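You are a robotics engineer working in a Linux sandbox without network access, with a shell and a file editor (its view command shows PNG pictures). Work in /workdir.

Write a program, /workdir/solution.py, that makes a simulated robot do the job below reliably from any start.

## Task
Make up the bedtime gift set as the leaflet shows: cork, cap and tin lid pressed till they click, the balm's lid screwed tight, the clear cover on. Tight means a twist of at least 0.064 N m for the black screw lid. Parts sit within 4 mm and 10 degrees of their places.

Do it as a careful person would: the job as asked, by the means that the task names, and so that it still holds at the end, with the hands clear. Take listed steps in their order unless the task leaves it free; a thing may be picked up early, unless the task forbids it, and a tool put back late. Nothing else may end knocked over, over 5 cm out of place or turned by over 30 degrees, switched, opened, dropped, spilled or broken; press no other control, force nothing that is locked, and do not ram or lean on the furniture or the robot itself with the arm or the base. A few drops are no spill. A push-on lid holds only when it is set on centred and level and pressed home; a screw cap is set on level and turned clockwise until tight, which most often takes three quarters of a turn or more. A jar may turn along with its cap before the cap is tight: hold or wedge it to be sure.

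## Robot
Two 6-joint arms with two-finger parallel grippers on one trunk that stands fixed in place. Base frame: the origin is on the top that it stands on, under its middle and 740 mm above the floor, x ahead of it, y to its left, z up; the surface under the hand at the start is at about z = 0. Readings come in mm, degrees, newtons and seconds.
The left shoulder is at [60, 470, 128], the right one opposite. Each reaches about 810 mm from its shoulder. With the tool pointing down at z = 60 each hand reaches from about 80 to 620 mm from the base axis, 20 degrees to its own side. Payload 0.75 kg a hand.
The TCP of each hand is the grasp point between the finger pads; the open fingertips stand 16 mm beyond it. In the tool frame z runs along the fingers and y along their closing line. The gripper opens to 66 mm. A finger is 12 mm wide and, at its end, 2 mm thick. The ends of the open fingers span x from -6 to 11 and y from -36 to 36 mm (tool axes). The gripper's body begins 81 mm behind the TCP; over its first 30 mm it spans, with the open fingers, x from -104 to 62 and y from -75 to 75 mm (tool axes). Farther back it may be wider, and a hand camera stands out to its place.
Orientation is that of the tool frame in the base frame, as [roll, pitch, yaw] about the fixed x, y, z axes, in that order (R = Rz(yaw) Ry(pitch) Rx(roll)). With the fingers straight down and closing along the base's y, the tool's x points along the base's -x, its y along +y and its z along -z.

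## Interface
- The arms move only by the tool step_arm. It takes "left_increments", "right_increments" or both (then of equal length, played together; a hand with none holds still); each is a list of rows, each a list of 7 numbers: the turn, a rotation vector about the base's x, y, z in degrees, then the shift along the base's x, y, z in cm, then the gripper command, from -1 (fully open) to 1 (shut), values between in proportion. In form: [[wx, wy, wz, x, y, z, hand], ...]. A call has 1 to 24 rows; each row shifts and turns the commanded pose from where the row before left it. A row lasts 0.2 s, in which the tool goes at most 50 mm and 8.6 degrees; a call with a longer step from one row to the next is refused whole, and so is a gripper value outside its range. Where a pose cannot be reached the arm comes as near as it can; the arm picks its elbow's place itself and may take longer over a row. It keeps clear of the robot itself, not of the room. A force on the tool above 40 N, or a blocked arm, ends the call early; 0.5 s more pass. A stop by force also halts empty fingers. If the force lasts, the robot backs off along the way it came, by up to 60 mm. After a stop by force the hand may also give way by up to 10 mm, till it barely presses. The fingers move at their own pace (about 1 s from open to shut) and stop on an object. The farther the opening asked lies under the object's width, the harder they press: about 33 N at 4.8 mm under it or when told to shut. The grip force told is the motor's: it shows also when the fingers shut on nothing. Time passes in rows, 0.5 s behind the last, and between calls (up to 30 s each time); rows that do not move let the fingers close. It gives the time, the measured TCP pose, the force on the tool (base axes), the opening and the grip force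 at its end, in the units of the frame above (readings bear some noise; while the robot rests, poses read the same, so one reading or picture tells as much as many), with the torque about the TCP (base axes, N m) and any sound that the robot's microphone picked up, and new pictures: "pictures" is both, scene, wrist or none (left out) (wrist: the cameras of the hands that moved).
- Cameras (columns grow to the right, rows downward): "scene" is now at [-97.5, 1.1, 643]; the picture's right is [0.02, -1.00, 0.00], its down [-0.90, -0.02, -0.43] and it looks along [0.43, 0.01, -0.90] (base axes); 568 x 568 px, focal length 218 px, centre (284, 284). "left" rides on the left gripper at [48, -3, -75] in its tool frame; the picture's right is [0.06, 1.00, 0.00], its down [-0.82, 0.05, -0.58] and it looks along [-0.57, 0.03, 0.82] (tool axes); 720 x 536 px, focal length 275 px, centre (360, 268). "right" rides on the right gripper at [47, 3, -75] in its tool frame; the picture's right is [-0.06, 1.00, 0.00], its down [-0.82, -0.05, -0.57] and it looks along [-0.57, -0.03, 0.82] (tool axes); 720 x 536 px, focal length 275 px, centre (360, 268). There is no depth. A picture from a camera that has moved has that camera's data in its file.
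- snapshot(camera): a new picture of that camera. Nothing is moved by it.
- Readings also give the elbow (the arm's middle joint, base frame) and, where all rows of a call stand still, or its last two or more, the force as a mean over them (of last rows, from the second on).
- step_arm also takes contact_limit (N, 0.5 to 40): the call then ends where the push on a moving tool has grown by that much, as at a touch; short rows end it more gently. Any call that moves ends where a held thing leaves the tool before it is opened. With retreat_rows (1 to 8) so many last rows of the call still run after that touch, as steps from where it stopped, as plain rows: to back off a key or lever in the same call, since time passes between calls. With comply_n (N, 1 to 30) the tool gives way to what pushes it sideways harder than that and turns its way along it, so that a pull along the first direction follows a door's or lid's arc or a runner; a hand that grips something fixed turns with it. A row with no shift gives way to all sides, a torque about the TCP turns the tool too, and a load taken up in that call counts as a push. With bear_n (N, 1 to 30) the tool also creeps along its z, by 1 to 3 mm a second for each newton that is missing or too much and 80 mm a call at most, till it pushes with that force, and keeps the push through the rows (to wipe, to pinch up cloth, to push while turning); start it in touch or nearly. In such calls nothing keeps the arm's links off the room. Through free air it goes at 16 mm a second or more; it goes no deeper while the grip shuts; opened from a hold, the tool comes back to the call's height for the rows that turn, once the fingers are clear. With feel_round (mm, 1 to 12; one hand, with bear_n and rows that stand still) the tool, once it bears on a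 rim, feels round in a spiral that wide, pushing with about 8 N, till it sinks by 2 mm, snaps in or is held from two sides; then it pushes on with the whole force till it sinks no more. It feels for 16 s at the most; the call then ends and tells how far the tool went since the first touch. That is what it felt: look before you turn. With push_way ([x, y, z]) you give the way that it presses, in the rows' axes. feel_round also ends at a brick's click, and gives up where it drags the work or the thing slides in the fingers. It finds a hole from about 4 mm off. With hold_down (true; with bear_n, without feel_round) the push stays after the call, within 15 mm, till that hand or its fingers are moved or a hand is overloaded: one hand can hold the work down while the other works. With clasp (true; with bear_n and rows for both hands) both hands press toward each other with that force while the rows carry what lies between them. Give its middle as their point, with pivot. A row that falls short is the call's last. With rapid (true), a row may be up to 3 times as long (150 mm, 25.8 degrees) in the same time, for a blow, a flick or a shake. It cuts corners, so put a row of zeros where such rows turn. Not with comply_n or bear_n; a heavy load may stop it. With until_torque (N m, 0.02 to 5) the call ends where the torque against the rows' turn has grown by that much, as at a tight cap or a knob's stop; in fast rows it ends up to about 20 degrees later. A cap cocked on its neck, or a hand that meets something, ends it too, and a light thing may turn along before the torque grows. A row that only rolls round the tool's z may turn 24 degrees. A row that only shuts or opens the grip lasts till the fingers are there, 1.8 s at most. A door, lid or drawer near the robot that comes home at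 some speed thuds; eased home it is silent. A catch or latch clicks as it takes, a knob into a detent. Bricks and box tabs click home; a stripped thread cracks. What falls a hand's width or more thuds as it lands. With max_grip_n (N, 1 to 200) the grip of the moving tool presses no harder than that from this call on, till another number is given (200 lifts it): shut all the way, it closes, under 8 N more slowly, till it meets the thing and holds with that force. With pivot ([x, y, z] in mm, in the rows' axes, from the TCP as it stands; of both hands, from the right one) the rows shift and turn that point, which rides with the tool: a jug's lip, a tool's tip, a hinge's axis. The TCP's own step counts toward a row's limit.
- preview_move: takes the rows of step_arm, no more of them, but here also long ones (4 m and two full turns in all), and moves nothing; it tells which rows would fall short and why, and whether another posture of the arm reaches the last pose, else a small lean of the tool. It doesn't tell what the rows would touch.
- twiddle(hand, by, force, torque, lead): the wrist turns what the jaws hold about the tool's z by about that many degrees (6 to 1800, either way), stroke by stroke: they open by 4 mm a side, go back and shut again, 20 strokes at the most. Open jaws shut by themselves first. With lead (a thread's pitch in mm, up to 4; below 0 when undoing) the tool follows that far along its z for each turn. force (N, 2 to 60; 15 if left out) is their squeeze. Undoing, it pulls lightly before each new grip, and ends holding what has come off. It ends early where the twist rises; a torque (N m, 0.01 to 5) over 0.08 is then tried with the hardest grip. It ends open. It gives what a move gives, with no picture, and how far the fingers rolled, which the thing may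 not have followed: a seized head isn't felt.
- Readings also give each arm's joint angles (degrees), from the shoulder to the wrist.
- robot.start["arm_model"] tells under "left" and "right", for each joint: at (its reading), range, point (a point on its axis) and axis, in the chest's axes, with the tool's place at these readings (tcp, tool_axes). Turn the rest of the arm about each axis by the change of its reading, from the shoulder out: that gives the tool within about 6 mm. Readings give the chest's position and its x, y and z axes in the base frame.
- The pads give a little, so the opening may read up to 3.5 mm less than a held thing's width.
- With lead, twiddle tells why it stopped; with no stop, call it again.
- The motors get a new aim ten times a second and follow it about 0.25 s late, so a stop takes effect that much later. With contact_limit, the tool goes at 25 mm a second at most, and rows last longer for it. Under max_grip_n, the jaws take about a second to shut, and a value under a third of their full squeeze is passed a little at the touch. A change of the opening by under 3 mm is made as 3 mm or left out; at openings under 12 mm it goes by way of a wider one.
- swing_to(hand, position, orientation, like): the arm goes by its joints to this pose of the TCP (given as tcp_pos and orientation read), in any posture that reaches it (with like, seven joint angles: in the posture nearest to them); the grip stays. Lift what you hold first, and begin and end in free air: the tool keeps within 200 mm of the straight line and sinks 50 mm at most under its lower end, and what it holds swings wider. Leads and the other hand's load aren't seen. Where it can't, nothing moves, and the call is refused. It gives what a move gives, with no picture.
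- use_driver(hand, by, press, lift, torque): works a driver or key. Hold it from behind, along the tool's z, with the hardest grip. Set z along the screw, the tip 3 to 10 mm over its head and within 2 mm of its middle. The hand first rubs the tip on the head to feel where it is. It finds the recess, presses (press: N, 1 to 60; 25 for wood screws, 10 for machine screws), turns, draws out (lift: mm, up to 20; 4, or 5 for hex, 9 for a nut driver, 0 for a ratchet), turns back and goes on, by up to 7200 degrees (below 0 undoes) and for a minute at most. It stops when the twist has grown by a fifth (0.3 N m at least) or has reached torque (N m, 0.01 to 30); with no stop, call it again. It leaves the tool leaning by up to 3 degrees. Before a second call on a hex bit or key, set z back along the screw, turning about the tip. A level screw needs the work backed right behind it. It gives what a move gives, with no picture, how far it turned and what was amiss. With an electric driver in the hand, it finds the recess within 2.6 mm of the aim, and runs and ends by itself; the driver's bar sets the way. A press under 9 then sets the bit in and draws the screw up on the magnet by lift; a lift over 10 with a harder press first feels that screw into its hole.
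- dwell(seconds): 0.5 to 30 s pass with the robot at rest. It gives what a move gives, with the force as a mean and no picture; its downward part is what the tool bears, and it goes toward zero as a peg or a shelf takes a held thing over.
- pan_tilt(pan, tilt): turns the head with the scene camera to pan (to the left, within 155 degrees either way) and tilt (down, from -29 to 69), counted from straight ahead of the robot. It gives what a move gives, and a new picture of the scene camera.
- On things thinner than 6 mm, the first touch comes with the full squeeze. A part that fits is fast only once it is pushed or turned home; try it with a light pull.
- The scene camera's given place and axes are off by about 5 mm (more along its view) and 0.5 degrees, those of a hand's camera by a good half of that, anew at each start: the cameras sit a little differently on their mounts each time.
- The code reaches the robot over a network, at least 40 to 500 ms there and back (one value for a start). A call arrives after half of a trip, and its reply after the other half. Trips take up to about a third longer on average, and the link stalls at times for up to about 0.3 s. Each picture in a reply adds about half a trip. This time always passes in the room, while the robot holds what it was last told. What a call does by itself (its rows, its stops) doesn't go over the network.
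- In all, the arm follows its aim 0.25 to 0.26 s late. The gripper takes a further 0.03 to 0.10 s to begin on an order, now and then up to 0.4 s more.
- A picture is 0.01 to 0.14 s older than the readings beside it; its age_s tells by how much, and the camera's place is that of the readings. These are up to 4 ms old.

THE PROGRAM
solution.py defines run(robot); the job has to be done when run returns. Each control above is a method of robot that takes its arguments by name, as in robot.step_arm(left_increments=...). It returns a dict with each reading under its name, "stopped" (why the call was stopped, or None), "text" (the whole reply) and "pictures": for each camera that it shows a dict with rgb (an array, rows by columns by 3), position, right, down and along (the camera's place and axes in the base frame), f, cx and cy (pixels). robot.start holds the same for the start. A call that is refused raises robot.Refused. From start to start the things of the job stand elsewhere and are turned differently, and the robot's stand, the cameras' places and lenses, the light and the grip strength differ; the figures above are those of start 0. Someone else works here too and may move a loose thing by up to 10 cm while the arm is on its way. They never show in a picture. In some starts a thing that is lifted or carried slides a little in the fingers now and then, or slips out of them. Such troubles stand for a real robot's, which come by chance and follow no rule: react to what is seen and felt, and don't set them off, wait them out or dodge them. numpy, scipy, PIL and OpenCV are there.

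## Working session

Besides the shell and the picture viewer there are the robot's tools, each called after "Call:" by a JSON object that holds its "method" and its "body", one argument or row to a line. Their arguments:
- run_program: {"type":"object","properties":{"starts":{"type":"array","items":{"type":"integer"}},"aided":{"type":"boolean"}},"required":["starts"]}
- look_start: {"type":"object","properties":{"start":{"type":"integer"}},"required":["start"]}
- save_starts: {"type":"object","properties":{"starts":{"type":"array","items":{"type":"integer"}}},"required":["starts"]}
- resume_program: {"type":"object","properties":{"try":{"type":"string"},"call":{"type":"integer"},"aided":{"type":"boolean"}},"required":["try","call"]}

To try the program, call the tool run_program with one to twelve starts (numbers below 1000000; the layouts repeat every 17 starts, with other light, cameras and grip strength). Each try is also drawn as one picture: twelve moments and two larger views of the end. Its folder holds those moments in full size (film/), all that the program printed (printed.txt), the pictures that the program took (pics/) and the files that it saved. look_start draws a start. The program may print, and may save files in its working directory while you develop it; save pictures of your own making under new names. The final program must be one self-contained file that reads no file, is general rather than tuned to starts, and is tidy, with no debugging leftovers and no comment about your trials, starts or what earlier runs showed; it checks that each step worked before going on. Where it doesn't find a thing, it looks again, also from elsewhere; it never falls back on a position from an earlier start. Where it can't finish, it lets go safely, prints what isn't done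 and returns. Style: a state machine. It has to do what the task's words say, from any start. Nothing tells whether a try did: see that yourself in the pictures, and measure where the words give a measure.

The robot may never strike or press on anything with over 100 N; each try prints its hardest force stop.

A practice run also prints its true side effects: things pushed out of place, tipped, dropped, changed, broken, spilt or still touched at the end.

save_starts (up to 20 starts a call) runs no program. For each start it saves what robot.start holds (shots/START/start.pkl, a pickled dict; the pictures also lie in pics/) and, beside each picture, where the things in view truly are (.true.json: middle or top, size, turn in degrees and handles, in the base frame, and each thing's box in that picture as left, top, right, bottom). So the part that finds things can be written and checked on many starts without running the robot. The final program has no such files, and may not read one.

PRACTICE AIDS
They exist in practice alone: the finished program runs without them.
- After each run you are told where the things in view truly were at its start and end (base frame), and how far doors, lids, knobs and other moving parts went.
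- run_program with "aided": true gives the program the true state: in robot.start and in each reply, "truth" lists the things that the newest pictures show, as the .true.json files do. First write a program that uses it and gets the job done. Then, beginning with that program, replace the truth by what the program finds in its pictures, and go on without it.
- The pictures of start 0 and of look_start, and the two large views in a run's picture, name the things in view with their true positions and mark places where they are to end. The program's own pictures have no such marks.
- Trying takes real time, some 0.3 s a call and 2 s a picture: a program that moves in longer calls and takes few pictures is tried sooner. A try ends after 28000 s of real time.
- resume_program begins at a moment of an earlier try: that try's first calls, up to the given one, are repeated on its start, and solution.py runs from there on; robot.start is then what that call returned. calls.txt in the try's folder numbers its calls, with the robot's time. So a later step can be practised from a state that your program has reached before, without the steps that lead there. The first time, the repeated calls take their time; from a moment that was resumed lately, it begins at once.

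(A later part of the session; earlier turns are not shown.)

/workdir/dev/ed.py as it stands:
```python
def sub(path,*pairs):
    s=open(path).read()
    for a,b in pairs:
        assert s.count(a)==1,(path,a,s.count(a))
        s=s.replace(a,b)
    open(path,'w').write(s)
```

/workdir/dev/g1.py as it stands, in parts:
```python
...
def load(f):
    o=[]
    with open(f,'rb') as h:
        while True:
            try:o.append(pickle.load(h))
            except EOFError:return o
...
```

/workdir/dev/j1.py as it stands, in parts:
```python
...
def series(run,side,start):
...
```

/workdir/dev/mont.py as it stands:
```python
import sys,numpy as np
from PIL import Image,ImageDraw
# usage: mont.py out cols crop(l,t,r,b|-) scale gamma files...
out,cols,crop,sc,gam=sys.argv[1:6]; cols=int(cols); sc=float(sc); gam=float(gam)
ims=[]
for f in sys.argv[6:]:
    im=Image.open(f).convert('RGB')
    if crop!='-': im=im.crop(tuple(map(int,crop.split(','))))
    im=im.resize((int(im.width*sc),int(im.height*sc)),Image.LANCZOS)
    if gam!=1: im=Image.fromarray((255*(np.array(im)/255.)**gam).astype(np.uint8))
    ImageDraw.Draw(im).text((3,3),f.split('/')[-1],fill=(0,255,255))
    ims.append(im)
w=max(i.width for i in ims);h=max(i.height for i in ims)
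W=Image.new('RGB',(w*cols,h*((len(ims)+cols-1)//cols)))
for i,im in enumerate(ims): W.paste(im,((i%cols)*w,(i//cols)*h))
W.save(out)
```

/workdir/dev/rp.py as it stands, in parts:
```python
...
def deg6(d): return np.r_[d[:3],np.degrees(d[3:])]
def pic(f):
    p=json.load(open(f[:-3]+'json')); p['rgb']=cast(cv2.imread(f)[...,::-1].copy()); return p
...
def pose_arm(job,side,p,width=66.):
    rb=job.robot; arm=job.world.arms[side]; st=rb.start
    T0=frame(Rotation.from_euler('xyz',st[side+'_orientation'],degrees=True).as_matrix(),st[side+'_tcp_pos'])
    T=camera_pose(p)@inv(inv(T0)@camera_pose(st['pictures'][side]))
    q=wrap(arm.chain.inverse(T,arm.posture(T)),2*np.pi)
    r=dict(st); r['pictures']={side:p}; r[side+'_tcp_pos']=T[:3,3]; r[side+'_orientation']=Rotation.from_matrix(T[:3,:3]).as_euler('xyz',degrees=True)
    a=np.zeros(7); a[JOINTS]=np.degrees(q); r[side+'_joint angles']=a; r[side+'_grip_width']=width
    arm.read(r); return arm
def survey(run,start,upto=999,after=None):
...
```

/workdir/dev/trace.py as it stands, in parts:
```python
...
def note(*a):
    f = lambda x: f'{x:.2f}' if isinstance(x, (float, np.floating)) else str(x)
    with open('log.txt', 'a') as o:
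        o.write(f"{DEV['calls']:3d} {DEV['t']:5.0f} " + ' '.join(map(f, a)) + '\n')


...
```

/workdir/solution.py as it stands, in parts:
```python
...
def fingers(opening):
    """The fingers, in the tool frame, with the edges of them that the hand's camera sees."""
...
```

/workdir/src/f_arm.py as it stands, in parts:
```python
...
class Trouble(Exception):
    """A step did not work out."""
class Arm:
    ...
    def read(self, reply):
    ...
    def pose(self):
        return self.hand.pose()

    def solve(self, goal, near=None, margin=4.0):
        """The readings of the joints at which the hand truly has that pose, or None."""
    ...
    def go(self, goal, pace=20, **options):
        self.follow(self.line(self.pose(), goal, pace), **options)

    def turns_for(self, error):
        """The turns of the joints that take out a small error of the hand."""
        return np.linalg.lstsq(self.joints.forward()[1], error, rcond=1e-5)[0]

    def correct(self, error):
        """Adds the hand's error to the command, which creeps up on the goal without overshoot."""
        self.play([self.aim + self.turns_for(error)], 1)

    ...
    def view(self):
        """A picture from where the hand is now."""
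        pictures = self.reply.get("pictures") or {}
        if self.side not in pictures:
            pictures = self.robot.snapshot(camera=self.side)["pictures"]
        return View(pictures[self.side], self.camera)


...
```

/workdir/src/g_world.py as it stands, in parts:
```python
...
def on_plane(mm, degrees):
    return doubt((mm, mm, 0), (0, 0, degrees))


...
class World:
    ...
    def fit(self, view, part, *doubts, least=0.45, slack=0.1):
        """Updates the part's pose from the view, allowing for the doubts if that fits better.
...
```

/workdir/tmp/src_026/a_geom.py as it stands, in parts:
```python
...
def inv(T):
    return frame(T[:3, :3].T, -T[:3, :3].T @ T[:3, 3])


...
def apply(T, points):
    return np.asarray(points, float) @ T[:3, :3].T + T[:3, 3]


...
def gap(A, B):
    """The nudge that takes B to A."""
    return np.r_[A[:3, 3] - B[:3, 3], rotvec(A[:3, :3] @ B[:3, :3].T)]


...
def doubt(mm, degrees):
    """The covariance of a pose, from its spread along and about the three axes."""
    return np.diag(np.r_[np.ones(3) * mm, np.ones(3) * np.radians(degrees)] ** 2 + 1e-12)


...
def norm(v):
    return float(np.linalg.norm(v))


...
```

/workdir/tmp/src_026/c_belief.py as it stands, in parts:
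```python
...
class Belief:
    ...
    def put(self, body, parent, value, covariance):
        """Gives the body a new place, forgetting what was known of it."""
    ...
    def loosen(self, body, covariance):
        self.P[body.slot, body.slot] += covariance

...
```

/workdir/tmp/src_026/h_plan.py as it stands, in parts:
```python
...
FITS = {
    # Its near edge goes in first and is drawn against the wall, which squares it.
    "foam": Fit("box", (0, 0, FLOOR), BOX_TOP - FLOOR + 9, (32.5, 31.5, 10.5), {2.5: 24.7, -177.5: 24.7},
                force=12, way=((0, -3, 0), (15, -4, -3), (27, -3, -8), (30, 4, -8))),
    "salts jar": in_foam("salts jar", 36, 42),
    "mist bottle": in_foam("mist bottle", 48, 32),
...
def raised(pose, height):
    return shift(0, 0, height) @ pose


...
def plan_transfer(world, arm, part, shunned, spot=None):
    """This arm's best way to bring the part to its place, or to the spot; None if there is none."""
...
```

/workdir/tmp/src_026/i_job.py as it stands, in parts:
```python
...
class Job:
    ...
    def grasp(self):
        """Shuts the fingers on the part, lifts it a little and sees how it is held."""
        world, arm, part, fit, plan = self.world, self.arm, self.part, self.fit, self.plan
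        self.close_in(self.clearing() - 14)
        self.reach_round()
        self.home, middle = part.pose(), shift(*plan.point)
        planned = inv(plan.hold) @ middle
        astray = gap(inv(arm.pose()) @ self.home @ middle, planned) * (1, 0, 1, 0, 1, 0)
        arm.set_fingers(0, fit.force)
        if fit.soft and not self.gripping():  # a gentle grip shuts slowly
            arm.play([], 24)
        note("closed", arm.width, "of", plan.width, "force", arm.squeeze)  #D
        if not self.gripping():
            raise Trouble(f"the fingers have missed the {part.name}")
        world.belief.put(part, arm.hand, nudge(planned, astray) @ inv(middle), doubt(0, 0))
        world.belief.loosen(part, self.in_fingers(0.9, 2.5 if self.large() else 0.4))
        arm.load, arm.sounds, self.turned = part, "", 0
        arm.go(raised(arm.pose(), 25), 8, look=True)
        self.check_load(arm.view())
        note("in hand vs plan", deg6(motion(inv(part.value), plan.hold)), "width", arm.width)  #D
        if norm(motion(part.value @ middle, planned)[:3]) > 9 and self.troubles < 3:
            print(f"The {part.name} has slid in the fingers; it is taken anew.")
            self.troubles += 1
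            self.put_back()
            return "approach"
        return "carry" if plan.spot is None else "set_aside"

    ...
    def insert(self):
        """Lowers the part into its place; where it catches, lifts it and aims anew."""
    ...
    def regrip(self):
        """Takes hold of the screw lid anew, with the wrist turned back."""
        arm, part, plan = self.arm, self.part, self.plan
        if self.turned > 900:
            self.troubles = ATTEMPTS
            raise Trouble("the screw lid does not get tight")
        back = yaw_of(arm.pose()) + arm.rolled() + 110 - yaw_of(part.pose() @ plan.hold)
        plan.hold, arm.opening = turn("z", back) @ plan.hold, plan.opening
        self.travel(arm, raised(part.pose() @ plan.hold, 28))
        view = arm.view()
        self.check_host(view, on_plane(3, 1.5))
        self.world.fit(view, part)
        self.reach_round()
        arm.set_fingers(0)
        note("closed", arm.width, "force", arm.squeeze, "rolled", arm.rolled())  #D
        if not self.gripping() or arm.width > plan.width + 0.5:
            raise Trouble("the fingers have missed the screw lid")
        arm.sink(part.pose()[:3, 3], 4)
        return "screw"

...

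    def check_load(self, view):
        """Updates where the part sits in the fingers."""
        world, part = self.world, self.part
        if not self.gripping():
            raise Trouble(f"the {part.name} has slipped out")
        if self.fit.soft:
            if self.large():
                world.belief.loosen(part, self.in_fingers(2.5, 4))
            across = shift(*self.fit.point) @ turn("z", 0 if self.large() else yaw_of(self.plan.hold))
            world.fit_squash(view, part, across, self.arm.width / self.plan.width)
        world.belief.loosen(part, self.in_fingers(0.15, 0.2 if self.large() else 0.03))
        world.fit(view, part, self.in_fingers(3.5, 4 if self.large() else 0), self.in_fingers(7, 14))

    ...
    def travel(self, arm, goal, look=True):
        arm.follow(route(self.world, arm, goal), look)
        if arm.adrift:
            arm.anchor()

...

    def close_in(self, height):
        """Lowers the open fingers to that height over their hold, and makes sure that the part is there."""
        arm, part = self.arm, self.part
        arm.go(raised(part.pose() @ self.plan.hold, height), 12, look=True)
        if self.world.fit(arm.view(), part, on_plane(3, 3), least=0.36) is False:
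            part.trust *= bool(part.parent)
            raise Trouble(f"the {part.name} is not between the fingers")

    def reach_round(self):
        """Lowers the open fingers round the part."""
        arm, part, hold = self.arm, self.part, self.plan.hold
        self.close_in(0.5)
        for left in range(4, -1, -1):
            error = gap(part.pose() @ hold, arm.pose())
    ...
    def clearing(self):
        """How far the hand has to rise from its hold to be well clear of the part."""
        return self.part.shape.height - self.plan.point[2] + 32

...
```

View /workdir/tmp/a.png

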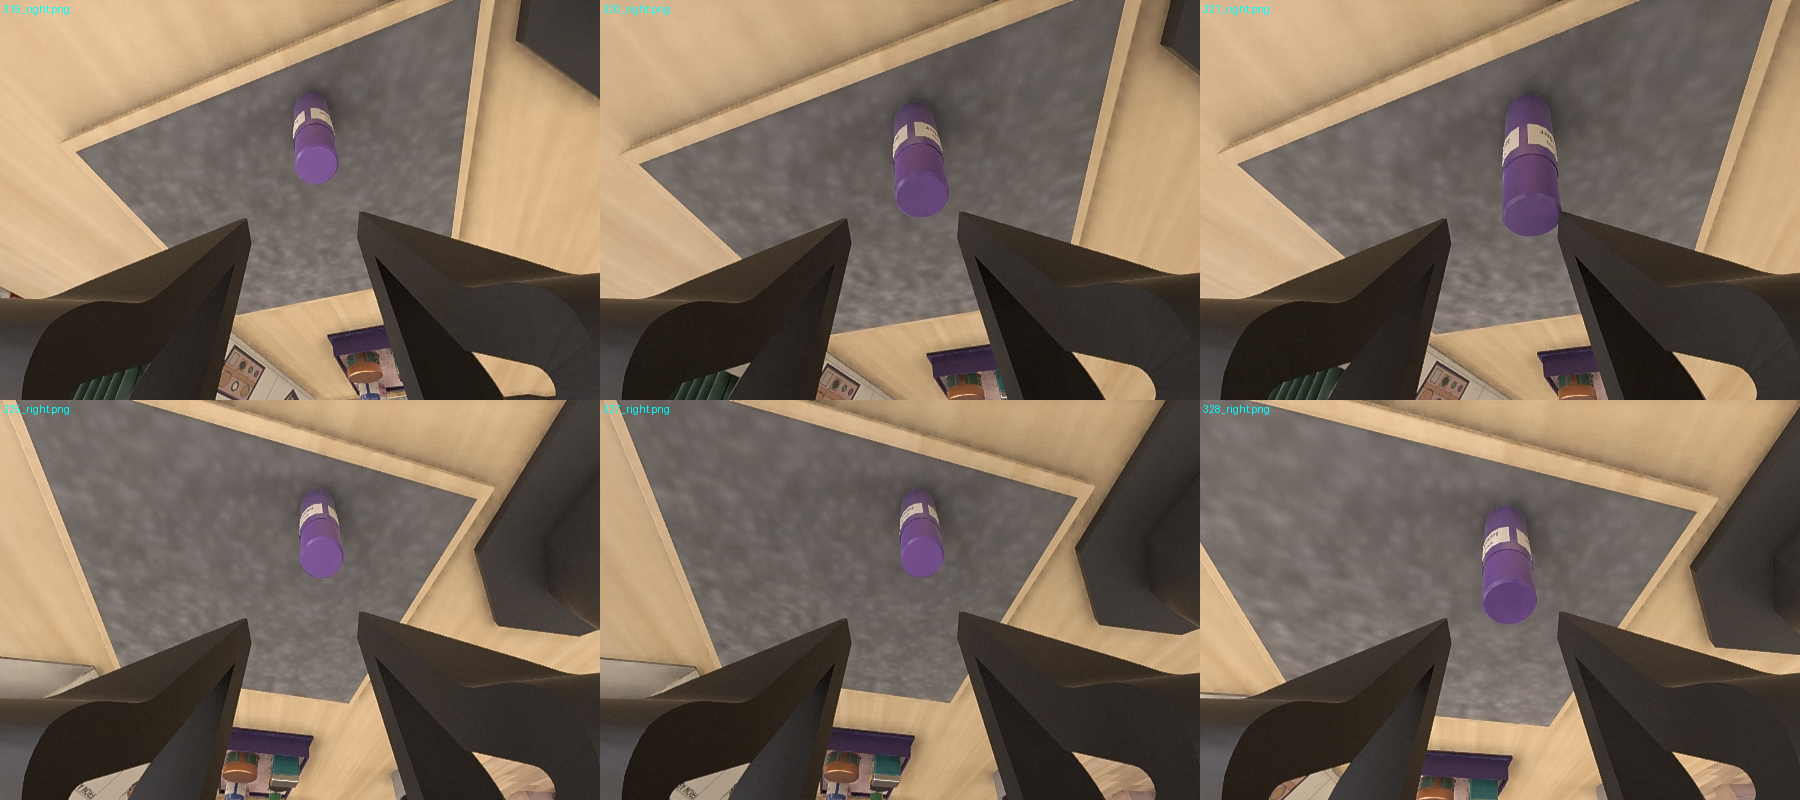

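```bash
cd /workdir; cat > tmp/c131.py <<'E'
exec(open('/workdir/dev/rp.py').read())
job=survey('026_start131',131,31); w=job.world; part=w.parts['purple roll-on']
for k in FITS:
    if k not in('purple roll-on','cover'): w.parts[k].trust=0; w.parts[k].parent=None
for n in (319,320,321,327,328,329):
    arm=pose_arm(job,'right',pic(f'/workdir/runs/026_start131/pics/{n:03d}_right.png'),38.5); v=arm.view()
    before=apply(inv(arm.pose())@part.pose(),(0,0,70))
    w.belief.loosen(part,on_plane(.2,0)); ok=w.fit(v,part,on_plane(3,3),least=.36)
    print(n,ok,'top in tool: before',before,'after',apply(inv(arm.pose())@part.pose(),(0,0,70)),'q',np.degrees(arm.q))
E
python3 tmp/c131.py; grep -h "grip err" runs/017_start*/log.txt | head -5; python3 - <<'E'
import re,glob,numpy as np
E=[]
for f in glob.glob('/workdir/runs/01[7]_start*/log.txt')+glob.glob('/workdir/runs/02[345]_start*/log.txt'):
    prev=''
    for l in open(f):
        if 'grip err' in l and 'grip err' not in prev:
            E.append([float(x) for x in re.findall(r'-?\d+\.\d*',l.split('grip err')[1])[:3]])
        if 'fit' not in l: prev=l
E=np.array(E); n=np.linalg.norm(E[:,:2],axis=1); print(len(E),np.percentile(n,[50,80,90,95,99,100]))
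E
```

```text
319 True top in tool: before [ 12.58   6.71  67.78] after [ 11.09   7.14  67.38] q [ -7.21 -22.77 129.2   16.5   74.12 -78.92]
320 True top in tool: before [  8.82   7.63  32.63] after [  8.28   7.53  32.13] q [ -5.91 -20.05 134.    17.49  66.32 -80.71]
321 True top in tool: before [  9.7   11.97  18.27] after [  5.67  10.68  19.53] q [ -6.31 -19.15 136.28  19.84  61.47 -82.14]
327 True top in tool: before [ 10.85   7.06  69.69] after [ 14.17  10.22  68.47] q [  -5.03  -18.36  124.9    15.52   79.14 -106.42]
328 True top in tool: before [  7.92   2.77  28.61] after [  7.74   2.76  28.2 ] q [  -5.53  -15.72  130.99   16.9    72.01 -108.42]
329 True top in tool: before [-1.1   4.3  -6.42] after [-1.47  4.07 -6.48] q [  -5.74  -11.18  134.58   18.17   64.76 -111.03]
 14    76 grip err [ 0.67 -1.04 -0.06 -0.01 -0.   -0.  ] [1.1, -1.1, 6.9]
 29   129 grip err [-0.15 -1.93 -0.31 -0.23 -0.18 -0.31] [2.8, 0.6, 4.7]
 30   131 grip err [-0.16 -1.45  0.68 -0.18 -0.05 -0.23] [3.4, 0.6, 5.1]
 43   170 grip err [ 0.45 -0.5   1.57 -0.25 -0.23  0.33] [2.5, 1.0, 5.7]
 57   210 grip err [-0.08  0.39 -0.15 -0.15 -0.12  0.24] [3.0, 1.5, 5.6]
577 [1.0020978  1.59170966 1.97999486 2.29647898 3.22270984 6.07424892]
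```

```bash
cd /workdir; cat >> tmp/c131.py <<'E'
print(np.degrees(arm.chain.limits).T)
w.belief.put(w.parts['foam'],w.parts['box'],FITS['foam'].place,doubt(1,1)); w.parts['foam'].trust=1
for k in FITS:
    if k not in('purple roll-on','cover','foam'): w.belief.put(w.parts[k],w.parts[FITS[k].host],FITS[k].place,doubt(1,1))
plan=plan_transfer(w,arm,part,[])
for n,h in ((319,70),(320,36),(321,.5)):
    arm=pose_arm(job,'right',pic(f'/workdir/runs/026_start131/pics/{n:03d}_right.png'),38.5)
    goal=raised(part.pose()@plan.hold,h); print(n,deg6(gap(goal,arm.pose())),'dq',np.degrees(arm.solve(goal,arm.q)-arm.q))
E
python3 tmp/c131.py | tail -5; cat dev/k1.py | head -20; cat dev/j1.py | head -40
```

```text
327 True top in tool: before [ 10.85   7.06  69.69] after [ 14.17  10.22  68.47] q [  -5.03  -18.36  124.9    15.52   79.14 -106.42]
328 True top in tool: before [  7.92   2.77  28.61] after [  7.74   2.76  28.2 ] q [  -5.53  -15.72  130.99   16.9    72.01 -108.42]
329 True top in tool: before [-1.1   4.3  -6.42] after [-1.47  4.07 -6.48] q [  -5.74  -11.18  134.58   18.17   64.76 -111.03]
[[-175. -104.    2. -175. -105. -175.]
 [ 175.   70.  178.  175.  126.  175.]]
import sys,pickle
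def replies(run):
    f=open(f'/workdir/runs/{run}/replies.pkl','rb'); out=[]
    while 1:
        try: out.append(pickle.load(f))
        except EOFError: return out
if __name__=='__main__':
  for run in sys.argv[1:]:
    s=''
    for n,name,k,r in replies(run):
        side='left' if 'left_increments' in k else 'right' if 'right_increments' in k else None
        if side and 'time_s' in r and r[side+'_grip_width']<27 and n<64 and k[side+'_increments'][-1][6]>.3:
            s+=f" {n}:{r['time_s']:.0f}s {r[side+'_grip_width']}/{r[side+'_gripper_force']}"+('!' if r['stopped'] else '')
    print(run,s[:700])
import sys; sys.path.insert(0,'/workdir/dev')
from off import *
def replies(run):
    out=[]; f=open(f'/workdir/runs/{run}/replies.pkl','rb')
    while True:
        try: out.append(pickle.load(f))
        except EOFError: return out
def series(run,side,start):
    ch=Chain(start,side)
    def rd(r):
        T=frame(Rotation.from_euler('xyz',r[side+'_orientation'],degrees=True).as_matrix(),r[side+'_tcp_pos'])
        return T,ch.inverse(T,np.radians(r[side+'_joint angles'])[JOINTS])
    C,q=rd(start); aim=q.copy(); out=[]
    for n,name,k,r in replies(run):
        rows=k.get(side+'_increments')
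        if not rows: continue
        aims=[aim]
        for row in rows:
            C=nudge(C,np.r_[np.array(row[3:6])*10,np.radians(row[:3])]); a=ch.inverse(C,aims[-1]); aims.append(a if a is not None else aims[-1])
        T,q1=rd(r); aim=aims[-1]
        out.append(dict(n=n,aims=np.array(aims),q0=q,q=q1,T=T,stopped=r['stopped'],f=np.array(r[side+'_force']),lev=Joints(ch).levers_at(q1),t=r['time_s'],r=r))
        q=q1
        if r['stopped']: C,aim=T,q1
    return out
if __name__=='__main__':
    S=series('009_start0','right',pickle.load(open('/workdir/shots/0/start.pkl','rb')))
    for s in S[:42]:
        print(s['n'],len(s['aims'])-1,'dq',np.degrees(s['q']-s['q0'])[[1,2,4]].round(1),'last',np.degrees(s['aims'][-1]-s['aims'][max(0,len(s['aims'])-4)])[[1,2,4]].round(1),'aim-q',np.degrees(s['aims'][-1]-s['q']).round(2),'fz',s['f'][2])Traceback (most recent call last):
  File "/workdir/tmp/c131.py", line 14, in <module>
    plan=plan_transfer(w,arm,part,[])
  File "/workdir/src/h_plan.py", line 123, in plan_transfer
    note("plan", arm.side, part.name, "cost", _, "yaw", yaw_of(pick @ DOWN), yaw_of(place @ DOWN), "lean", tilt_of(pick @ DOWN), "spin", plan.spin, "stretch", arm.chain.stretch(place))  #D
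                                                                                                           ^^^^^^^
NameError: name 'tilt_of' is not defined
```

```bash
cd /workdir; echo "tilt_of=lambda T:np.degrees(np.arccos(np.clip(T[2,2],-1,1)))" >> dev/rp.py; python3 tmp/c131.py | tail -3; cat > tmp/up.py <<'E'
# error at the upper close_in stage in traced runs
import re,glob,numpy as np,collections
np.set_printoptions(precision=1,suppress=True)
E=collections.defaultdict(list)
for f in glob.glob('/workdir/runs/017_start*/log.txt'):
    prev='';part=None
    for l in open(f):
        if 'STATE grasp' in l: part=l.split('grasp')[1].strip()
        if 'STATE regrip' in l: part='regrip'
        if 'grip err' in l and 'grip err' not in prev:
            E[part].append([float(x) for x in re.findall(r'-?\d+\.\d*',l.split('grip err')[1])[:3]])
        if 'fit' not in l: prev=l
for k,e in E.items():
    e=np.array(e); print(k,len(e),np.sort(np.linalg.norm(e[:,:2],axis=1))[-5:],e.mean(0))
E
python3 tmp/up.py
```

```text
319 [-4.67  6.63 -5.3   0.35 -0.04  1.5 ] dq [ 1.2  -0.48  1.49  0.47 -0.89 -0.67]
320 [-6.8   0.91 -5.07  0.21  0.42  0.67] dq [-0.09 -0.51  1.5   0.29 -0.32 -1.  ]
321 [-11.86  -1.53 -27.94  -1.07   2.35   1.96] dq [ 0.32  2.58  3.55 -0.67 -3.48 -2.28]
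foam 12 [1.7 1.7 1.9 1.9 2.6] [-0.  -0.5 -0.3]
salts jar 12 [1.4 1.6 1.9 2.2 2.8] [ 0.8 -0.4 -0.2]
mist bottle 12 [1.5 1.5 1.6 2.1 2.3] [-0.1 -0.2 -0.7]
candle tin 13 [1.3 1.4 1.4 1.6 1.7] [-0.   0.1 -1.4]
tin lid 12 [1.1 1.1 1.6 1.8 2.5] [-0.2  0.5 -0.3]
spray cap 12 [1.2 1.5 2.1 2.5 2.6] [-0.   0.2 -0.1]
cork 12 [1.2 1.3 1.4 1.6 1.7] [-0.2 -0.2 -0.1]
balm jar 12 [1.5 2.1 2.6 2.7 3.4] [-0.4  0.4 -0.4]
tea caddy 12 [1.5 1.5 1.6 2.3 3.2] [ 0.7  0.2 -0.8]
screw lid 12 [1.7 1.8 2.1 2.2 3. ] [-0.1 -0.2 -1.7]
regrip 25 [1.4 1.4 1.4 1.6 2.2] [ 0.   0.  -0.2]
green roll-on 12 [1.4 1.5 2.  2.  2.3] [-0.4  0.1  0.2]
purple roll-on 12 [2.5 3.1 3.9 4.  4.8] [-1.   0.2  0.2]
cover 12 [1.2 1.2 1.4 1.8 1.8] [ 0.1  0.1 -0.5]
```

```bash
cd /workdir; cat > tmp/el.py <<'E'
import sys; sys.path.insert(0,'/workdir/dev')
from j1 import *
import re,os
for run in ('017_start3','017_start4','017_start12'):
    if not os.path.exists(f'/workdir/runs/{run}'): continue
    st=int(run.split('start')[1]); L=open(f'/workdir/runs/{run}/log.txt').read().split('\n')
    S={s['n']:s for s in series(run,'right',pickle.load(open(f'/workdir/shots/{st}/start.pkl','rb')))}
    for name in ('cork','green roll-on','purple roll-on'):
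        a=[int(l.split()[0]) for l in L if 'STATE approach '+name in l][0]; b=[int(l.split()[0]) for l in L if 'STATE carry '+name in l][0]
        print(run,name,[l[10:] for l in L if 'grip err' in l and a<=int(l.split()[0])<=b][:1])
        for n in range(a+1,b):
            if n in S:
                s=S[n]; print('  ',n,len(s['aims'])-1,'q',np.degrees(s['q'])[[1,2,4]].round(1),'last',np.degrees(s['aims'][-1]-s['aims'][max(0,len(s['aims'])-4)])[[1,2,4]].round(1),'aim-q',np.degrees(s['aims'][-1]-s['q']).round(2),'lev',s['lev'][1:3])
E
ls runs | grep ^017; python3 tmp/el.py
```

```text
017_start17
017_start18
017_start19
017_start21
017_start22
017_start24
017_start25
017_start27
017_start30
017_start32
017_start33
017_start7
```

```bash
cd /workdir; grep -A40 "STATE grasp purple" runs/017_start*/log.txt | grep "grip err" | awk '{print $1,$2,$6,$7,$8,$9}' | tr '\n' ';' ; sed -i "s/('017_start3','017_start4','017_start12')/sys.argv[1:]/; s/shots\/{st}/shots\/{st%17}/" tmp/el.py; python3 tmp/el.py 017_start7 017_start22 017_start30
```

```text
runs/017_start17/log.txt-234 678 0.17 -1.07 1.48 0.2;runs/017_start17/log.txt-247 722 0.6 1.04 -0.71 -0.1;runs/017_start18/log.txt-242 624 2.28 -2.37 -0.3 0.7;runs/017_start18/log.txt-243 625 0.6 -0.67 -0.28 0.08;runs/017_start18/log.txt-257 668 0.23 0.39 0.16 -0.21;runs/017_start19/log.txt-236 591 0.33 0.46 0.19 -0.3;runs/017_start19/log.txt-237 592 0.53 3.86 -0.13 -0.51;runs/017_start19/log.txt-238 593 0.74 4.06 -0.12 -0.52;runs/017_start19/log.txt-239 594 0.49 0.43 2.39 -0.04;runs/017_start21/log.txt-262 659 0.39 1.48 -1.05 0.3;runs/017_start21/log.txt-280 707 1.08 -0.11 0.73 -0.14;runs/017_start22/log.txt-242 682 -0.71 2.48 0.15 -0.67;runs/017_start24/log.txt-237 615 0.19 -0.5 0.18 -0.19;runs/017_start25/log.txt-247 596 0.56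 -2.43 2.08 0.31;runs/017_start25/log.txt-248 597 0.5 -1.57 2.98 -0.06;runs/017_start25/log.txt-249 598 0.81 -1.17 2.98 -0.06;runs/017_start25/log.txt-250 599 0.73 0.11 3.07 -0.15;runs/017_start25/log.txt-251 600 0.43 0.61 0.97 -0.11;runs/017_start27/log.txt-237 684 1.14 -3.87 0.04 0.33;runs/017_start27/log.txt-238 686 1.4 0.68 0.1 -0.;runs/017_start27/log.txt-239 687 1.21 0.98 0.03 -0.17;runs/017_start30/log.txt-227 672 3.11 -0.57 0.51 -0.17;runs/017_start30/log.txt-228 674 0.55 0.61 2.33 0.11;runs/017_start32/log.txt-227 574 1.54 -0.92 2.02 0.1;runs/017_start32/log.txt-228 575 2.03 0.31 3.54 -0.36;runs/017_start32/log.txt-229 576 2.54 1.08 2.76 0.01;runs/017_start32/log.txt-230 577 0.61 0.25 1.04 0.05;runs/017_start33/log.txt-237 664 -0.34 0.26 0.02 -0.06;runs/017_start7/log.txt-241 604 0.86 -0.51 1.45 0.23;017_start7 cork ['grip err [ 0.95 -0.83 -0.18 -0.08 -0.06 -0.21] [1.5, 1.8, 6.8]']
   111 15 q [-31.9 145.7  67.8] last [-0.5  0.6 -0.7] aim-q [-0.28 -0.86  0.31 -0.23 -0.22  0.04] lev [-0.16 -0.27]
   112 7 q [-23.4 152.7  52.9] last [ 2.1  1.2 -3.2] aim-q [-0.65  0.45  0.17  0.08 -0.45 -0.47] lev [-0.16 -0.23]
   113 3 q [-23.3 152.9  52.7] last [ 0.  0. -0.] aim-q [-0.5   0.38 -0.03  0.05 -0.27 -0.58] lev [-0.16 -0.23]
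017_start7 green roll-on ['grip err [-1.06  0.41  1.2   0.09 -0.49 -0.14] [1.7, 1.2, 5.4]']
   226 23 q [   0.6  105.5   76. ] last [ 0.  -0.2  0.2] aim-q [-0.55 -1.81 -0.43  0.17 -0.08 -0.27] lev [-0.35 -0.28]
   227 8 q [   6.1  113.4   62.8] last [ 1.1  1.1 -2.2] aim-q [-0.29 -0.14  0.49 -0.27 -0.43 -0.02] lev [-0.35 -0.26]
   228 3 q [   6.2  113.4   62.8] last [-0.  0. -0.] aim-q [-0.27 -0.19  0.44 -0.25 -0.44 -0.01] lev [-0.35 -0.26]
017_start7 purple roll-on ['grip err [ 0.86 -0.51  1.45  0.23 -0.27 -0.12] [1.6, 0.2, 6.6]']
   240 16 q [-21.9 128.7  75. ] last [ 0.4 -0.4  0.3] aim-q [-0.67  0.14 -0.09  0.18 -0.4  -0.96] lev [-0.23 -0.28]
   241 8 q [-15.3 137.9  59.7] last [ 1.5  1.3 -2.7] aim-q [-0.73  0.2   0.62  0.37 -0.98 -0.92] lev [-0.23 -0.25]
   242 3 q [-15.3 138.1  59.6] last [ 0. -0.  0.] aim-q [-0.73  0.27  0.43  0.3  -0.93 -0.88] lev [-0.23 -0.25]
017_start22 cork ['grip err [-0.65 -0.52  0.48  0.15 -0.39 -0.22] [-0.2, -1.7, 6.4]']
   117 15 q [-28.5 143.3  64.5] last [-0.6  0.7 -0.2] aim-q [ 0.27 -1.2   0.11 -0.04  0.14  0.31] lev [-0.18 -0.27]
   118 7 q [-19.7 150.   49.8] last [ 2.   1.2 -3.1] aim-q [ 0.   -0.44  0.32  0.37  0.01 -0.05] lev [-0.18 -0.23]
   119 3 q [-19.6 150.1  49.6] last [-0.  0. -0.] aim-q [ 0.06 -0.61  0.18  0.09  0.24  0.09] lev [-0.18 -0.23]
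017_start22 green roll-on ['grip err [-0.27 -0.72  1.99  0.43 -0.45 -0.09] [2.7, 0.9, 4.3]']
   228 22 q [   3.6  102.    74. ] last [ 2.1 -0.2  0.3] aim-q [ 0.11 -0.61  0.   -0.11 -0.12  0.49] lev [-0.37 -0.29]
   229 8 q [   8.7  109.9   61.3] last [ 1.   1.2 -2.1] aim-q [ 0.27 -0.87  0.96 -0.15 -0.71  0.33] lev [-0.37 -0.26]
   230 3 q [   8.7  110.    61.3] last [-0.  0. -0.] aim-q [ 0.2  -0.9   0.92  0.1  -0.68  0.04] lev [-0.37 -0.26]
017_start22 purple roll-on ['grip err [-0.36 -0.71  2.48  0.15 -0.67 -0.45] [2.1, -0.2, 6.1]']
   241 15 q [-18.6 126.5  72. ] last [ 1.8 -0.3  0.2] aim-q [-0.49 -0.64 -0.19  0.11  0.26 -0.35] lev [-0.25 -0.29]
   242 8 q [-12.  135.1  57.2] last [ 1.3  1.3 -2.6] aim-q [-0.45 -0.79  0.97  0.37 -0.63 -0.31] lev [-0.25 -0.25]
   243 3 q [-12.  135.4  56.8] last [ 0.  0. -0.] aim-q [-0.3  -0.81  0.71  0.04 -0.21 -0.38] lev [-0.25 -0.25]
017_start30 cork ['grip err [-1.09 -0.55  0.19 -0.71  0.44 -0.06] [-0.2, 2.0, 6.8]']
   108 24 q [-22.5 143.8  71.7] last [-6.5  7.4  2. ] aim-q [19.59 -5.31 -0.73  5.92 12.73 14.19] lev [-0.18 -0.24]
   109 3 q [-22.9 144.2  72. ] last [ 1.  -0.1  0.6] aim-q [19.4  -4.03 -1.35  6.28 13.04 13.7 ] lev [-0.18 -0.24]
   110 7 q [-13.  150.3  58.3] last [ 2.1  1.2 -3. ] aim-q [19.43 -5.33  0.09  9.19 11.96 10.42] lev [-0.18 -0.19]
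   111 3 q [-12.8 150.3  58.2] last [ 0. -0. -0.] aim-q [19.44 -5.54  0.02  9.13 12.07 10.5 ] lev [-0.18 -0.19]
017_start30 green roll-on ['grip err [-0.35 -0.78 -2.89  0.04 -0.23 -0.21] [1.4, 0.0, 6.6]']
   214 24 q [ -4.2 112.3  59. ] last [ 1.6 -0.6  0.5] aim-q [11.11 -5.03  0.9  -3.23  3.29 12.94] lev [-0.34 -0.31]
   215 8 q [   1.6  120.    45.8] last [ 1.1  1.3 -2.4] aim-q [11.4  -5.66  2.91 -3.56  2.1  13.41] lev [-0.35 -0.28]
   216 3 q [   1.7  120.1   45.8] last [-0.  0.  0.] aim-q [11.36 -5.78  2.82 -3.57  2.11 13.68] lev [-0.34 -0.28]
017_start30 purple roll-on ['grip err [-2.43  3.11 -0.57  0.51 -0.17  0.57] [1.2, -0.8, 6.1]']
   226 19 q [-19.4 128.8  72.9] last [ 0.3 -0.2  0.7] aim-q [  7.28 -13.32   5.41   0.16   4.65   9.6 ] lev [-0.24 -0.28]
   227 8 q [-12.5 137.8  57.9] last [ 1.3  1.7 -2.8] aim-q [  7.18 -14.96   8.3    0.05   3.75   9.06] lev [-0.24 -0.24]
   228 2 q [-12.5 138.6  57.5] last [-0.3  0.4 -0. ] aim-q [  7.3  -15.26   7.91  -0.03   4.11   9.42] lev [-0.23 -0.24]
   229 3 q [-12.5 138.6  57.6] last [-0.  0.  0.] aim-q [  7.48 -15.29   7.91  -0.48   4.03  10.05] lev [-0.23 -0.24]
```

```bash
cd /workdir; python3 - <<'E'
import glob,json,os
for s,lo,hi in ((125,45,90),(129,80,135),(126,125,185)):
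  print(s)
  for f in sorted(glob.glob(f'runs/026_start{s}/pics/*_right.json')):
    n=int(os.path.basename(f)[:3])
    if lo<=n<=hi: p=json.load(open(f)); print(n,[round(x) for x in p['position']],end='; ')
  print()
E
```

```text
125
45 [400, -450, 312]; 47 [435, -478, 205]; 48 [436, -475, 173]; 50 [436, -477, 126]; 52 [436, -479, 150]; 53 [316, -33, 167]; 56 [316, -32, 138]; 58 [316, -32, 115]; 61 [315, -30, 177]; 62 [406, -402, 242]; 64 [406, -399, 203]; 65 [406, -400, 143]; 68 [407, -400, 167]; 69 [297, -68, 186]; 71 [297, -72, 159]; 73 [297, -70, 158]; 80 [298, -71, 134]; 82 [297, -70, 212]; 83 [397, -320, 195]; 85 [398, -318, 161]; 86 [397, -319, 127]; 88 [397, -320, 150]; 89 [286, -134, 172]; 
129
80 [377, -312, 199]; 82 [378, -312, 165]; 83 [378, -310, 131]; 85 [379, -310, 154]; 86 [208, -51, 179]; 89 [208, -50, 152]; 90 [208, -50, 153]; 92 [209, -50, 127]; 95 [209, -51, 176]; 96 [261, -254, 166]; 97 [262, -257, 132]; 98 [261, -256, 109]; 101 [261, -254, 134]; 102 [209, -83, 186]; 104 [210, -86, 158]; 105 [209, -84, 158]; 108 [209, -84, 148]; 110 [210, -85, 184]; 121 [210, -85, 184]; 122 [198, -340, 176]; 123 [200, -339, 142]; 125 [199, -340, 114]; 127 [199, -338, 138]; 128 [256, -53, 224]; 130 [255, -53, 195]; 131 [256, -53, 195]; 135 [257, -51, 181]; 
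126
128 [177, -350, 180]; 129 [177, -351, 144]; 130 [178, -351, 115]; 132 [177, -351, 138]; 134 [270, -87, 215]; 136 [268, -88, 192]; 137 [268, -87, 192]; 139 [269, -86, 178]; 142 [270, -88, 222]; 154 [270, -88, 221]; 155 [174, -450, 172]; 156 [176, -451, 136]; 157 [177, -450, 115]; 159 [176, -447, 140]; 160 [240, 7, 202]; 163 [236, 6, 177]; 165 [236, 6, 167]; 167 [237, 5, 202]; 175 [238, 5, 204]; 176 [306, -416, 191]; 177 [308, -416, 157]; 178 [307, -417, 128]; 181 [306, -417, 154]; 182 [189, -93, 173]; 184 [188, -92, 148]; 185 [188, -92, 148]; 
```

```bash
cd /workdir; ls runs/026_start125/pics | grep png | sed -n 1,40p | tr '\n' ' '; echo; ls runs/026_start129/pics | grep png | sed -n 1,50p | tr '\n' ' '; echo;  ls runs/026_start126/pics | grep png | sed -n 1,70p | tr '\n' ' '; python3 - <<'E'
import glob,json,os
for s,lo,hi in ((125,15,48),(129,40,82),(126,100,132)):
  print('\n',s)
  for f in sorted(glob.glob(f'runs/026_start{s}/pics/*_right.json')):
    n=int(os.path.basename(f)[:3])
    if lo<=n<=hi: p=json.load(open(f)); print(n,[round(x) for x in p['position']],end='; ')
E
```

```text
000_left.png 000_right.png 000_scene.png 007_scene.png 008_right.png 009_right.png 011_right.png 015_left.png 016_left.png 018_left.png 020_left.png 022_left.png 023_left.png 026_left.png 028_left.png 031_left.png 034_left.png 037_left.png 040_right.png 042_right.png 045_right.png 047_right.png 048_right.png 050_right.png 052_right.png 053_right.png 056_right.png 058_right.png 061_right.png 062_right.png 064_right.png 065_right.png 068_right.png 069_right.png 071_right.png 073_right.png 080_right.png 082_right.png 083_right.png 085_right.png 
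000_left.png 000_right.png 000_scene.png 006_scene.png 007_right.png 008_right.png 010_right.png 014_left.png 015_left.png 017_left.png 019_left.png 021_left.png 022_left.png 025_left.png 026_left.png 029_left.png 032_left.png 036_left.png 039_right.png 041_right.png 042_right.png 045_right.png 046_right.png 049_right.png 050_right.png 053_right.png 055_right.png 056_right.png 058_right.png 059_right.png 062_right.png 063_right.png 065_right.png 067_right.png 070_right.png 073_right.png 074_right.png 075_right.png 079_right.png 080_right.png 082_right.png 083_right.png 085_right.png 086_right.png 089_right.png 090_right.png 092_right.png 095_right.png 096_right.png 097_right.png 
000_left.png 000_right.png 000_scene.png 006_scene.png 007_right.png 008_right.png 010_right.png 014_left.png 015_left.png 017_left.png 019_left.png 021_left.png 022_left.png 025_left.png 027_left.png 030_left.png 032_left.png 037_left.png 040_left.png 043_right.png 045_right.png 046_right.png 049_right.png 050_right.png 053_right.png 054_right.png 057_right.png 059_right.png 061_right.png 062_right.png 064_right.png 066_right.png 067_right.png 070_right.png 072_right.png 075_right.png 076_right.png 077_right.png 079_right.png 084_right.png 086_right.png 088_right.png 089_right.png 092_right.png 094_right.png 095_right.png 097_right.png 098_right.png 100_right.png 101_right.png 104_right.png 105_right.png 107_right.png 110_right.png 119_right.png 120_right.png 121_right.png 122_right.png 128_right.png 129_right.png 130_right.png 132_right.png 134_right.png 136_right.png 137_right.png 139_right.png 142_right.png 154_right.png 155_right.png 156_right.png 
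 125
40 [406, -492, 203]; 42 [406, -489, 172]; 45 [400, -450, 312]; 47 [435, -478, 205]; 48 [436, -475, 173]; 
 129
41 [377, -479, 165]; 42 [378, -480, 120]; 45 [378, -482, 142]; 46 [231, 27, 177]; 49 [233, 28, 142]; 50 [233, 28, 142]; 53 [233, 28, 117]; 55 [234, 27, 177]; 56 [405, -393, 238]; 58 [406, -392, 202]; 59 [405, -393, 144]; 62 [405, -393, 167]; 63 [238, -35, 196]; 65 [238, -37, 168]; 67 [237, -37, 169]; 70 [238, -37, 142]; 73 [238, -36, 218]; 74 [397, -304, 195]; 75 [398, -306, 164]; 79 [392, -297, 312]; 80 [377, -312, 199]; 82 [378, -312, 165]; 
 126
100 [245, -328, 128]; 101 [264, -146, 172]; 104 [263, -147, 149]; 105 [264, -146, 149]; 107 [265, -146, 139]; 110 [264, -147, 174]; 119 [265, -148, 170]; 120 [186, -372, 178]; 121 [187, -372, 144]; 122 [183, -374, 114]; 128 [177, -350, 180]; 129 [177, -351, 144]; 130 [178, -351, 115]; 132 [177, -351, 138]; 
```

```bash
cd /workdir; python3 dev/mont.py tmp/a.png 4 100,0,620,340 0.85 0.85 runs/026_start125/pics/{040,042,045,047}_right.png runs/026_start129/pics/{074,075,079,080}_right.png runs/026_start126/pics/{120,121,122,128}_right.png
```

```text
(no output)
```

View /workdir/tmp/a.png

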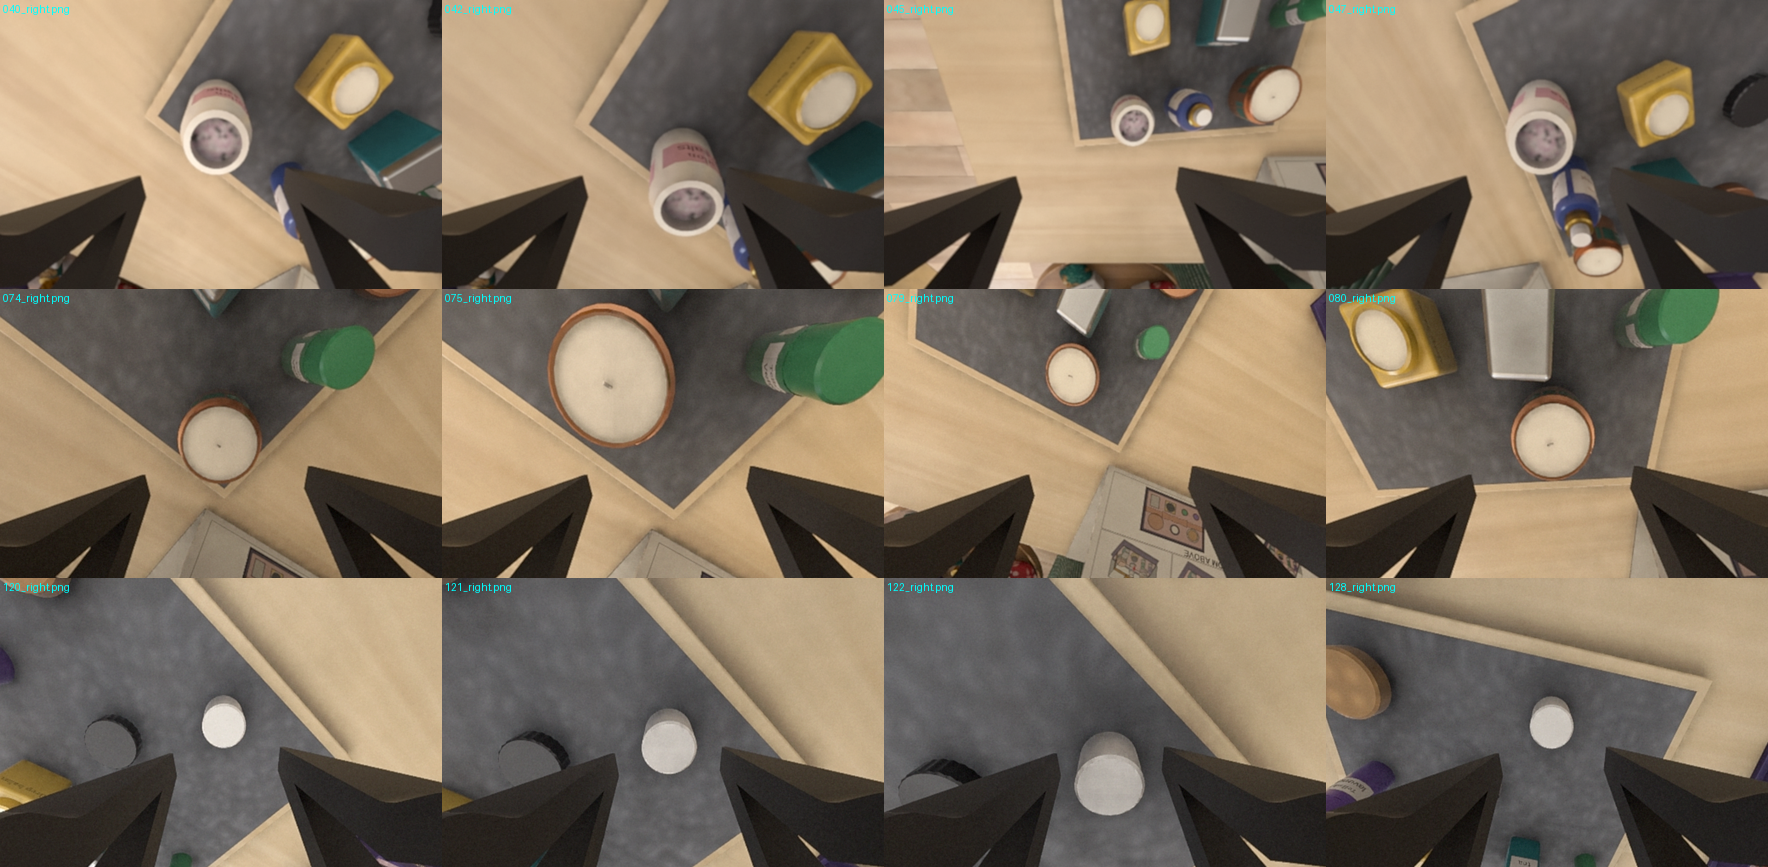

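```bash
cd /workdir; python3 - <<'E'
import sys; sys.path.insert(0,'dev')
from ed import sub
sub('src/i_job.py',
('''        self.close_in(self.clearing() - 14)
        self.reach_round()
''','''        self.close_in()
        self.reach_round()
'''),
('''        self.world.fit(view, part)
        self.reach_round()
''','''        self.world.fit(view, part)
        self.close_in()
        self.reach_round()
'''),
('''self.travel(arm, raised(part.pose() @ plan.hold, 28))''','''self.travel(arm, raised(part.pose() @ plan.hold, self.clearing()))'''),
('''    def close_in(self, height):
        """Lowers the open fingers to that height over their hold, and makes sure that the part is there."""
        arm, part = self.arm, self.part
        arm.go(raised(part.pose() @ self.plan.hold, height), 12, look=True)
        if self.world.fit(arm.view(), part, on_plane(3, 3), least=0.36) is False:
            part.trust *= bool(part.parent)
            raise Trouble(f"the {part.name} is not between the fingers")

    def reach_round(self):
        """Lowers the open fingers round the part."""
        arm, part, hold = self.arm, self.part, self.plan.hold
        self.close_in(0.5)
''','''    def close_in(self):
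        """Centres the open fingers just over the part."""
        arm, part = self.arm, self.part
        for _ in range(5):
            goal = raised(part.pose() @ self.plan.hold, self.clearing() - 14)
            arm.go(goal, 12, look=True)
            arm.learn(goal)
            self.check_part()
            note("close in", deg6(gap(goal, arm.pose())), "now", gap(part.pose() @ self.plan.hold, arm.pose())[:2])  #D
            if norm(gap(part.pose() @ self.plan.hold, arm.pose())[:2]) < 3.5:
                return
        raise Trouble(f"the fingers do not get over the {part.name}")

    def reach_round(self):
        """Lowers the open fingers round the part."""
        arm, part, hold = self.arm, self.part, self.plan.hold
        arm.go(raised(part.pose() @ hold, 0.5), 8, look=True)
        self.check_part()
'''),
('''    def check_load(self, view):
''','''    def check_part(self):
        """Updates where the part stands under the open fingers."""
        part = self.part
        if self.world.fit(self.arm.view(), part, on_plane(3, 3), least=0.36) is False:
            part.trust *= bool(part.parent)
            raise Trouble(f"the {part.name} is not between the fingers")

    def check_load(self, view):
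'''))
sub('src/f_arm.py',
('''    def correct(self, error):
''','''    def learn(self, goal):
        """In free air: if the hand has clearly missed its goal, the next moves allow for that."""
        error = gap(goal, self.pose())
        if norm(error[:2]) > 3.5:
            self.bias += 0.5 * self.turns_for(error)

    def correct(self, error):
'''))
E
./build.sh dev/trace.py dev/main.py; python3 dev/fake.py 3 2>&1 | tail -3; cat dev/main.py
```

```text
    self.view().balance()
    ^^^^^^^^^^^^^^^^^^^
AttributeError: 'NoneType' object has no attribute 'balance'


def run(robot):
    Job(Spy(robot)).run()
```

```bash
cd /workdir; cat dev/fake.py
```

```text
"""kinematic dry run of solution.py: vision stubbed, truth from the saved start"""
import sys,pickle,json,glob,os,numpy as np
G={}; exec(compile(open('/workdir/solution.py').read(),'solution.py','exec'),G)
globals().update({k:v for k,v in G.items() if not k.startswith('__')})
class Fake:
    class Refused(Exception): pass
    def __init__(s,n):
        s.start=pickle.load(open(f'/workdir/shots/{n}/start.pkl','rb'))
        s.start['truth']=list({t['name']:t for f in glob.glob(f'/workdir/shots/{n}/pics/000_*.true.json') for t in json.load(open(f))['things']}.values())
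        names=[t['name'] for t in s.start['truth']]
        for nm,c,top in (('gift goods board',[325,-360,6],12),('gift packaging board',[320,300,6],12),('gift set leaflet',[590,-30,133],265)):
            if nm not in names: s.start['truth'].append(dict(name=nm,centre=c,yaw=-90,tilt=0,foot_top_z=[0,top]))
        s.r=dict(s.start); s.ch={a:Chain(s.start,a) for a in('left','right')}; s.q={a:s.ch[a].at.copy() for a in s.ch}; s.T={a:s.ch[a].forward(s.q[a])[0] for a in s.ch}; s.t=0
    def step_arm(s,**k):
        for a in s.ch:
            rows=k.get(a+'_increments')
            if not rows: continue
            assert 1<=len(rows)<=24
            for r in rows:
                assert norm(r[:3])<=8.6 and norm(r[3:6])<=5 and -1<=r[6]<=1
                s.T[a]=nudge(s.T[a],np.r_[np.array(r[3:6])*10,np.radians(r[:3])]); q=s.ch[a].inverse(s.T[a],s.q[a]); s.q[a]=s.q[a] if q is None else q
            s.t+=.2*len(rows)+.9; T=s.ch[a].forward(s.q[a])[0]
            s.r[a+'_tcp_pos']=T[:3,3].tolist(); s.r[a+'_orientation']=Rotation.from_matrix(T[:3,:3]).as_euler('xyz',degrees=True).tolist()
            s.r[a+'_joint angles']=np.insert(np.degrees(s.q[a]),2,0).tolist(); s.r[a+'_grip_width']=(1-r[6])*33; s.r[a+'_gripper_force']=20
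            s.roll=getattr(s,'roll',0)+(-sum(x[2] for x in rows) if len(rows)<=3 and r[6]==1 and norm(rows[0][3:6])<.01 else 0); s.r[a+'_wrist_torque']=[0,0,.3 if s.roll>350 else .05]
            s.r['heard']='snap' if r[6]==1 and len(rows)==4 else None
        s.r['time_s']=s.t; s.r.pop('arm_model',0); return dict(s.r)
    def twiddle(s,**k): return dict(s.r,text='tight')
    def swing_to(s,**k): return dict(s.r)
    def pan_tilt(s,**k): return dict(s.r)
G['PLAY'][:]=1e-9; G['SAG'][:]=0
G['World'].fit=lambda *a,**k:True
G['World'].scan=lambda s,*a,**k:s.present()
G['Arm'].view=lambda s:None; G['World'].fit_squash=lambda *a:None; G['Shape'].squashed=lambda s,*a:s
G['Job'].gripping=lambda s:True
def glance(j,*a):
    for n,p in j.world.parts.items():
        T=j.robot.pose(n)
        if p.value is None and T is not None: j.world.belief.put(p,None,T,doubt(1,1)); p.trust=1
G['Job'].glance=glance
G['checkpoint']=lambda *a:None
os.makedirs('/tmp/fake',exist_ok=True); os.chdir('/tmp/fake')
for n in map(int,sys.argv[1:]):
    open('log.txt','w'); f=Fake(n); t=time.process_time(); G['DEV']['calls']=0
    G['run'](f); print(n,'sim',round(f.t),'cpu',round(time.process_time()-t),'calls',G['DEV']['calls'],flush=True)
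```

```bash
cd /workdir; sed -i "s/G\['Arm'\].view=lambda s:None;/G['Arm'].view=lambda s:type('V',(),{'balance':lambda s:0})();/" dev/fake.py; python3 dev/fake.py 3 2>&1 | tail -3
```

```text
The gift set is made up.
3 sim 624 cpu 13 calls 292
```

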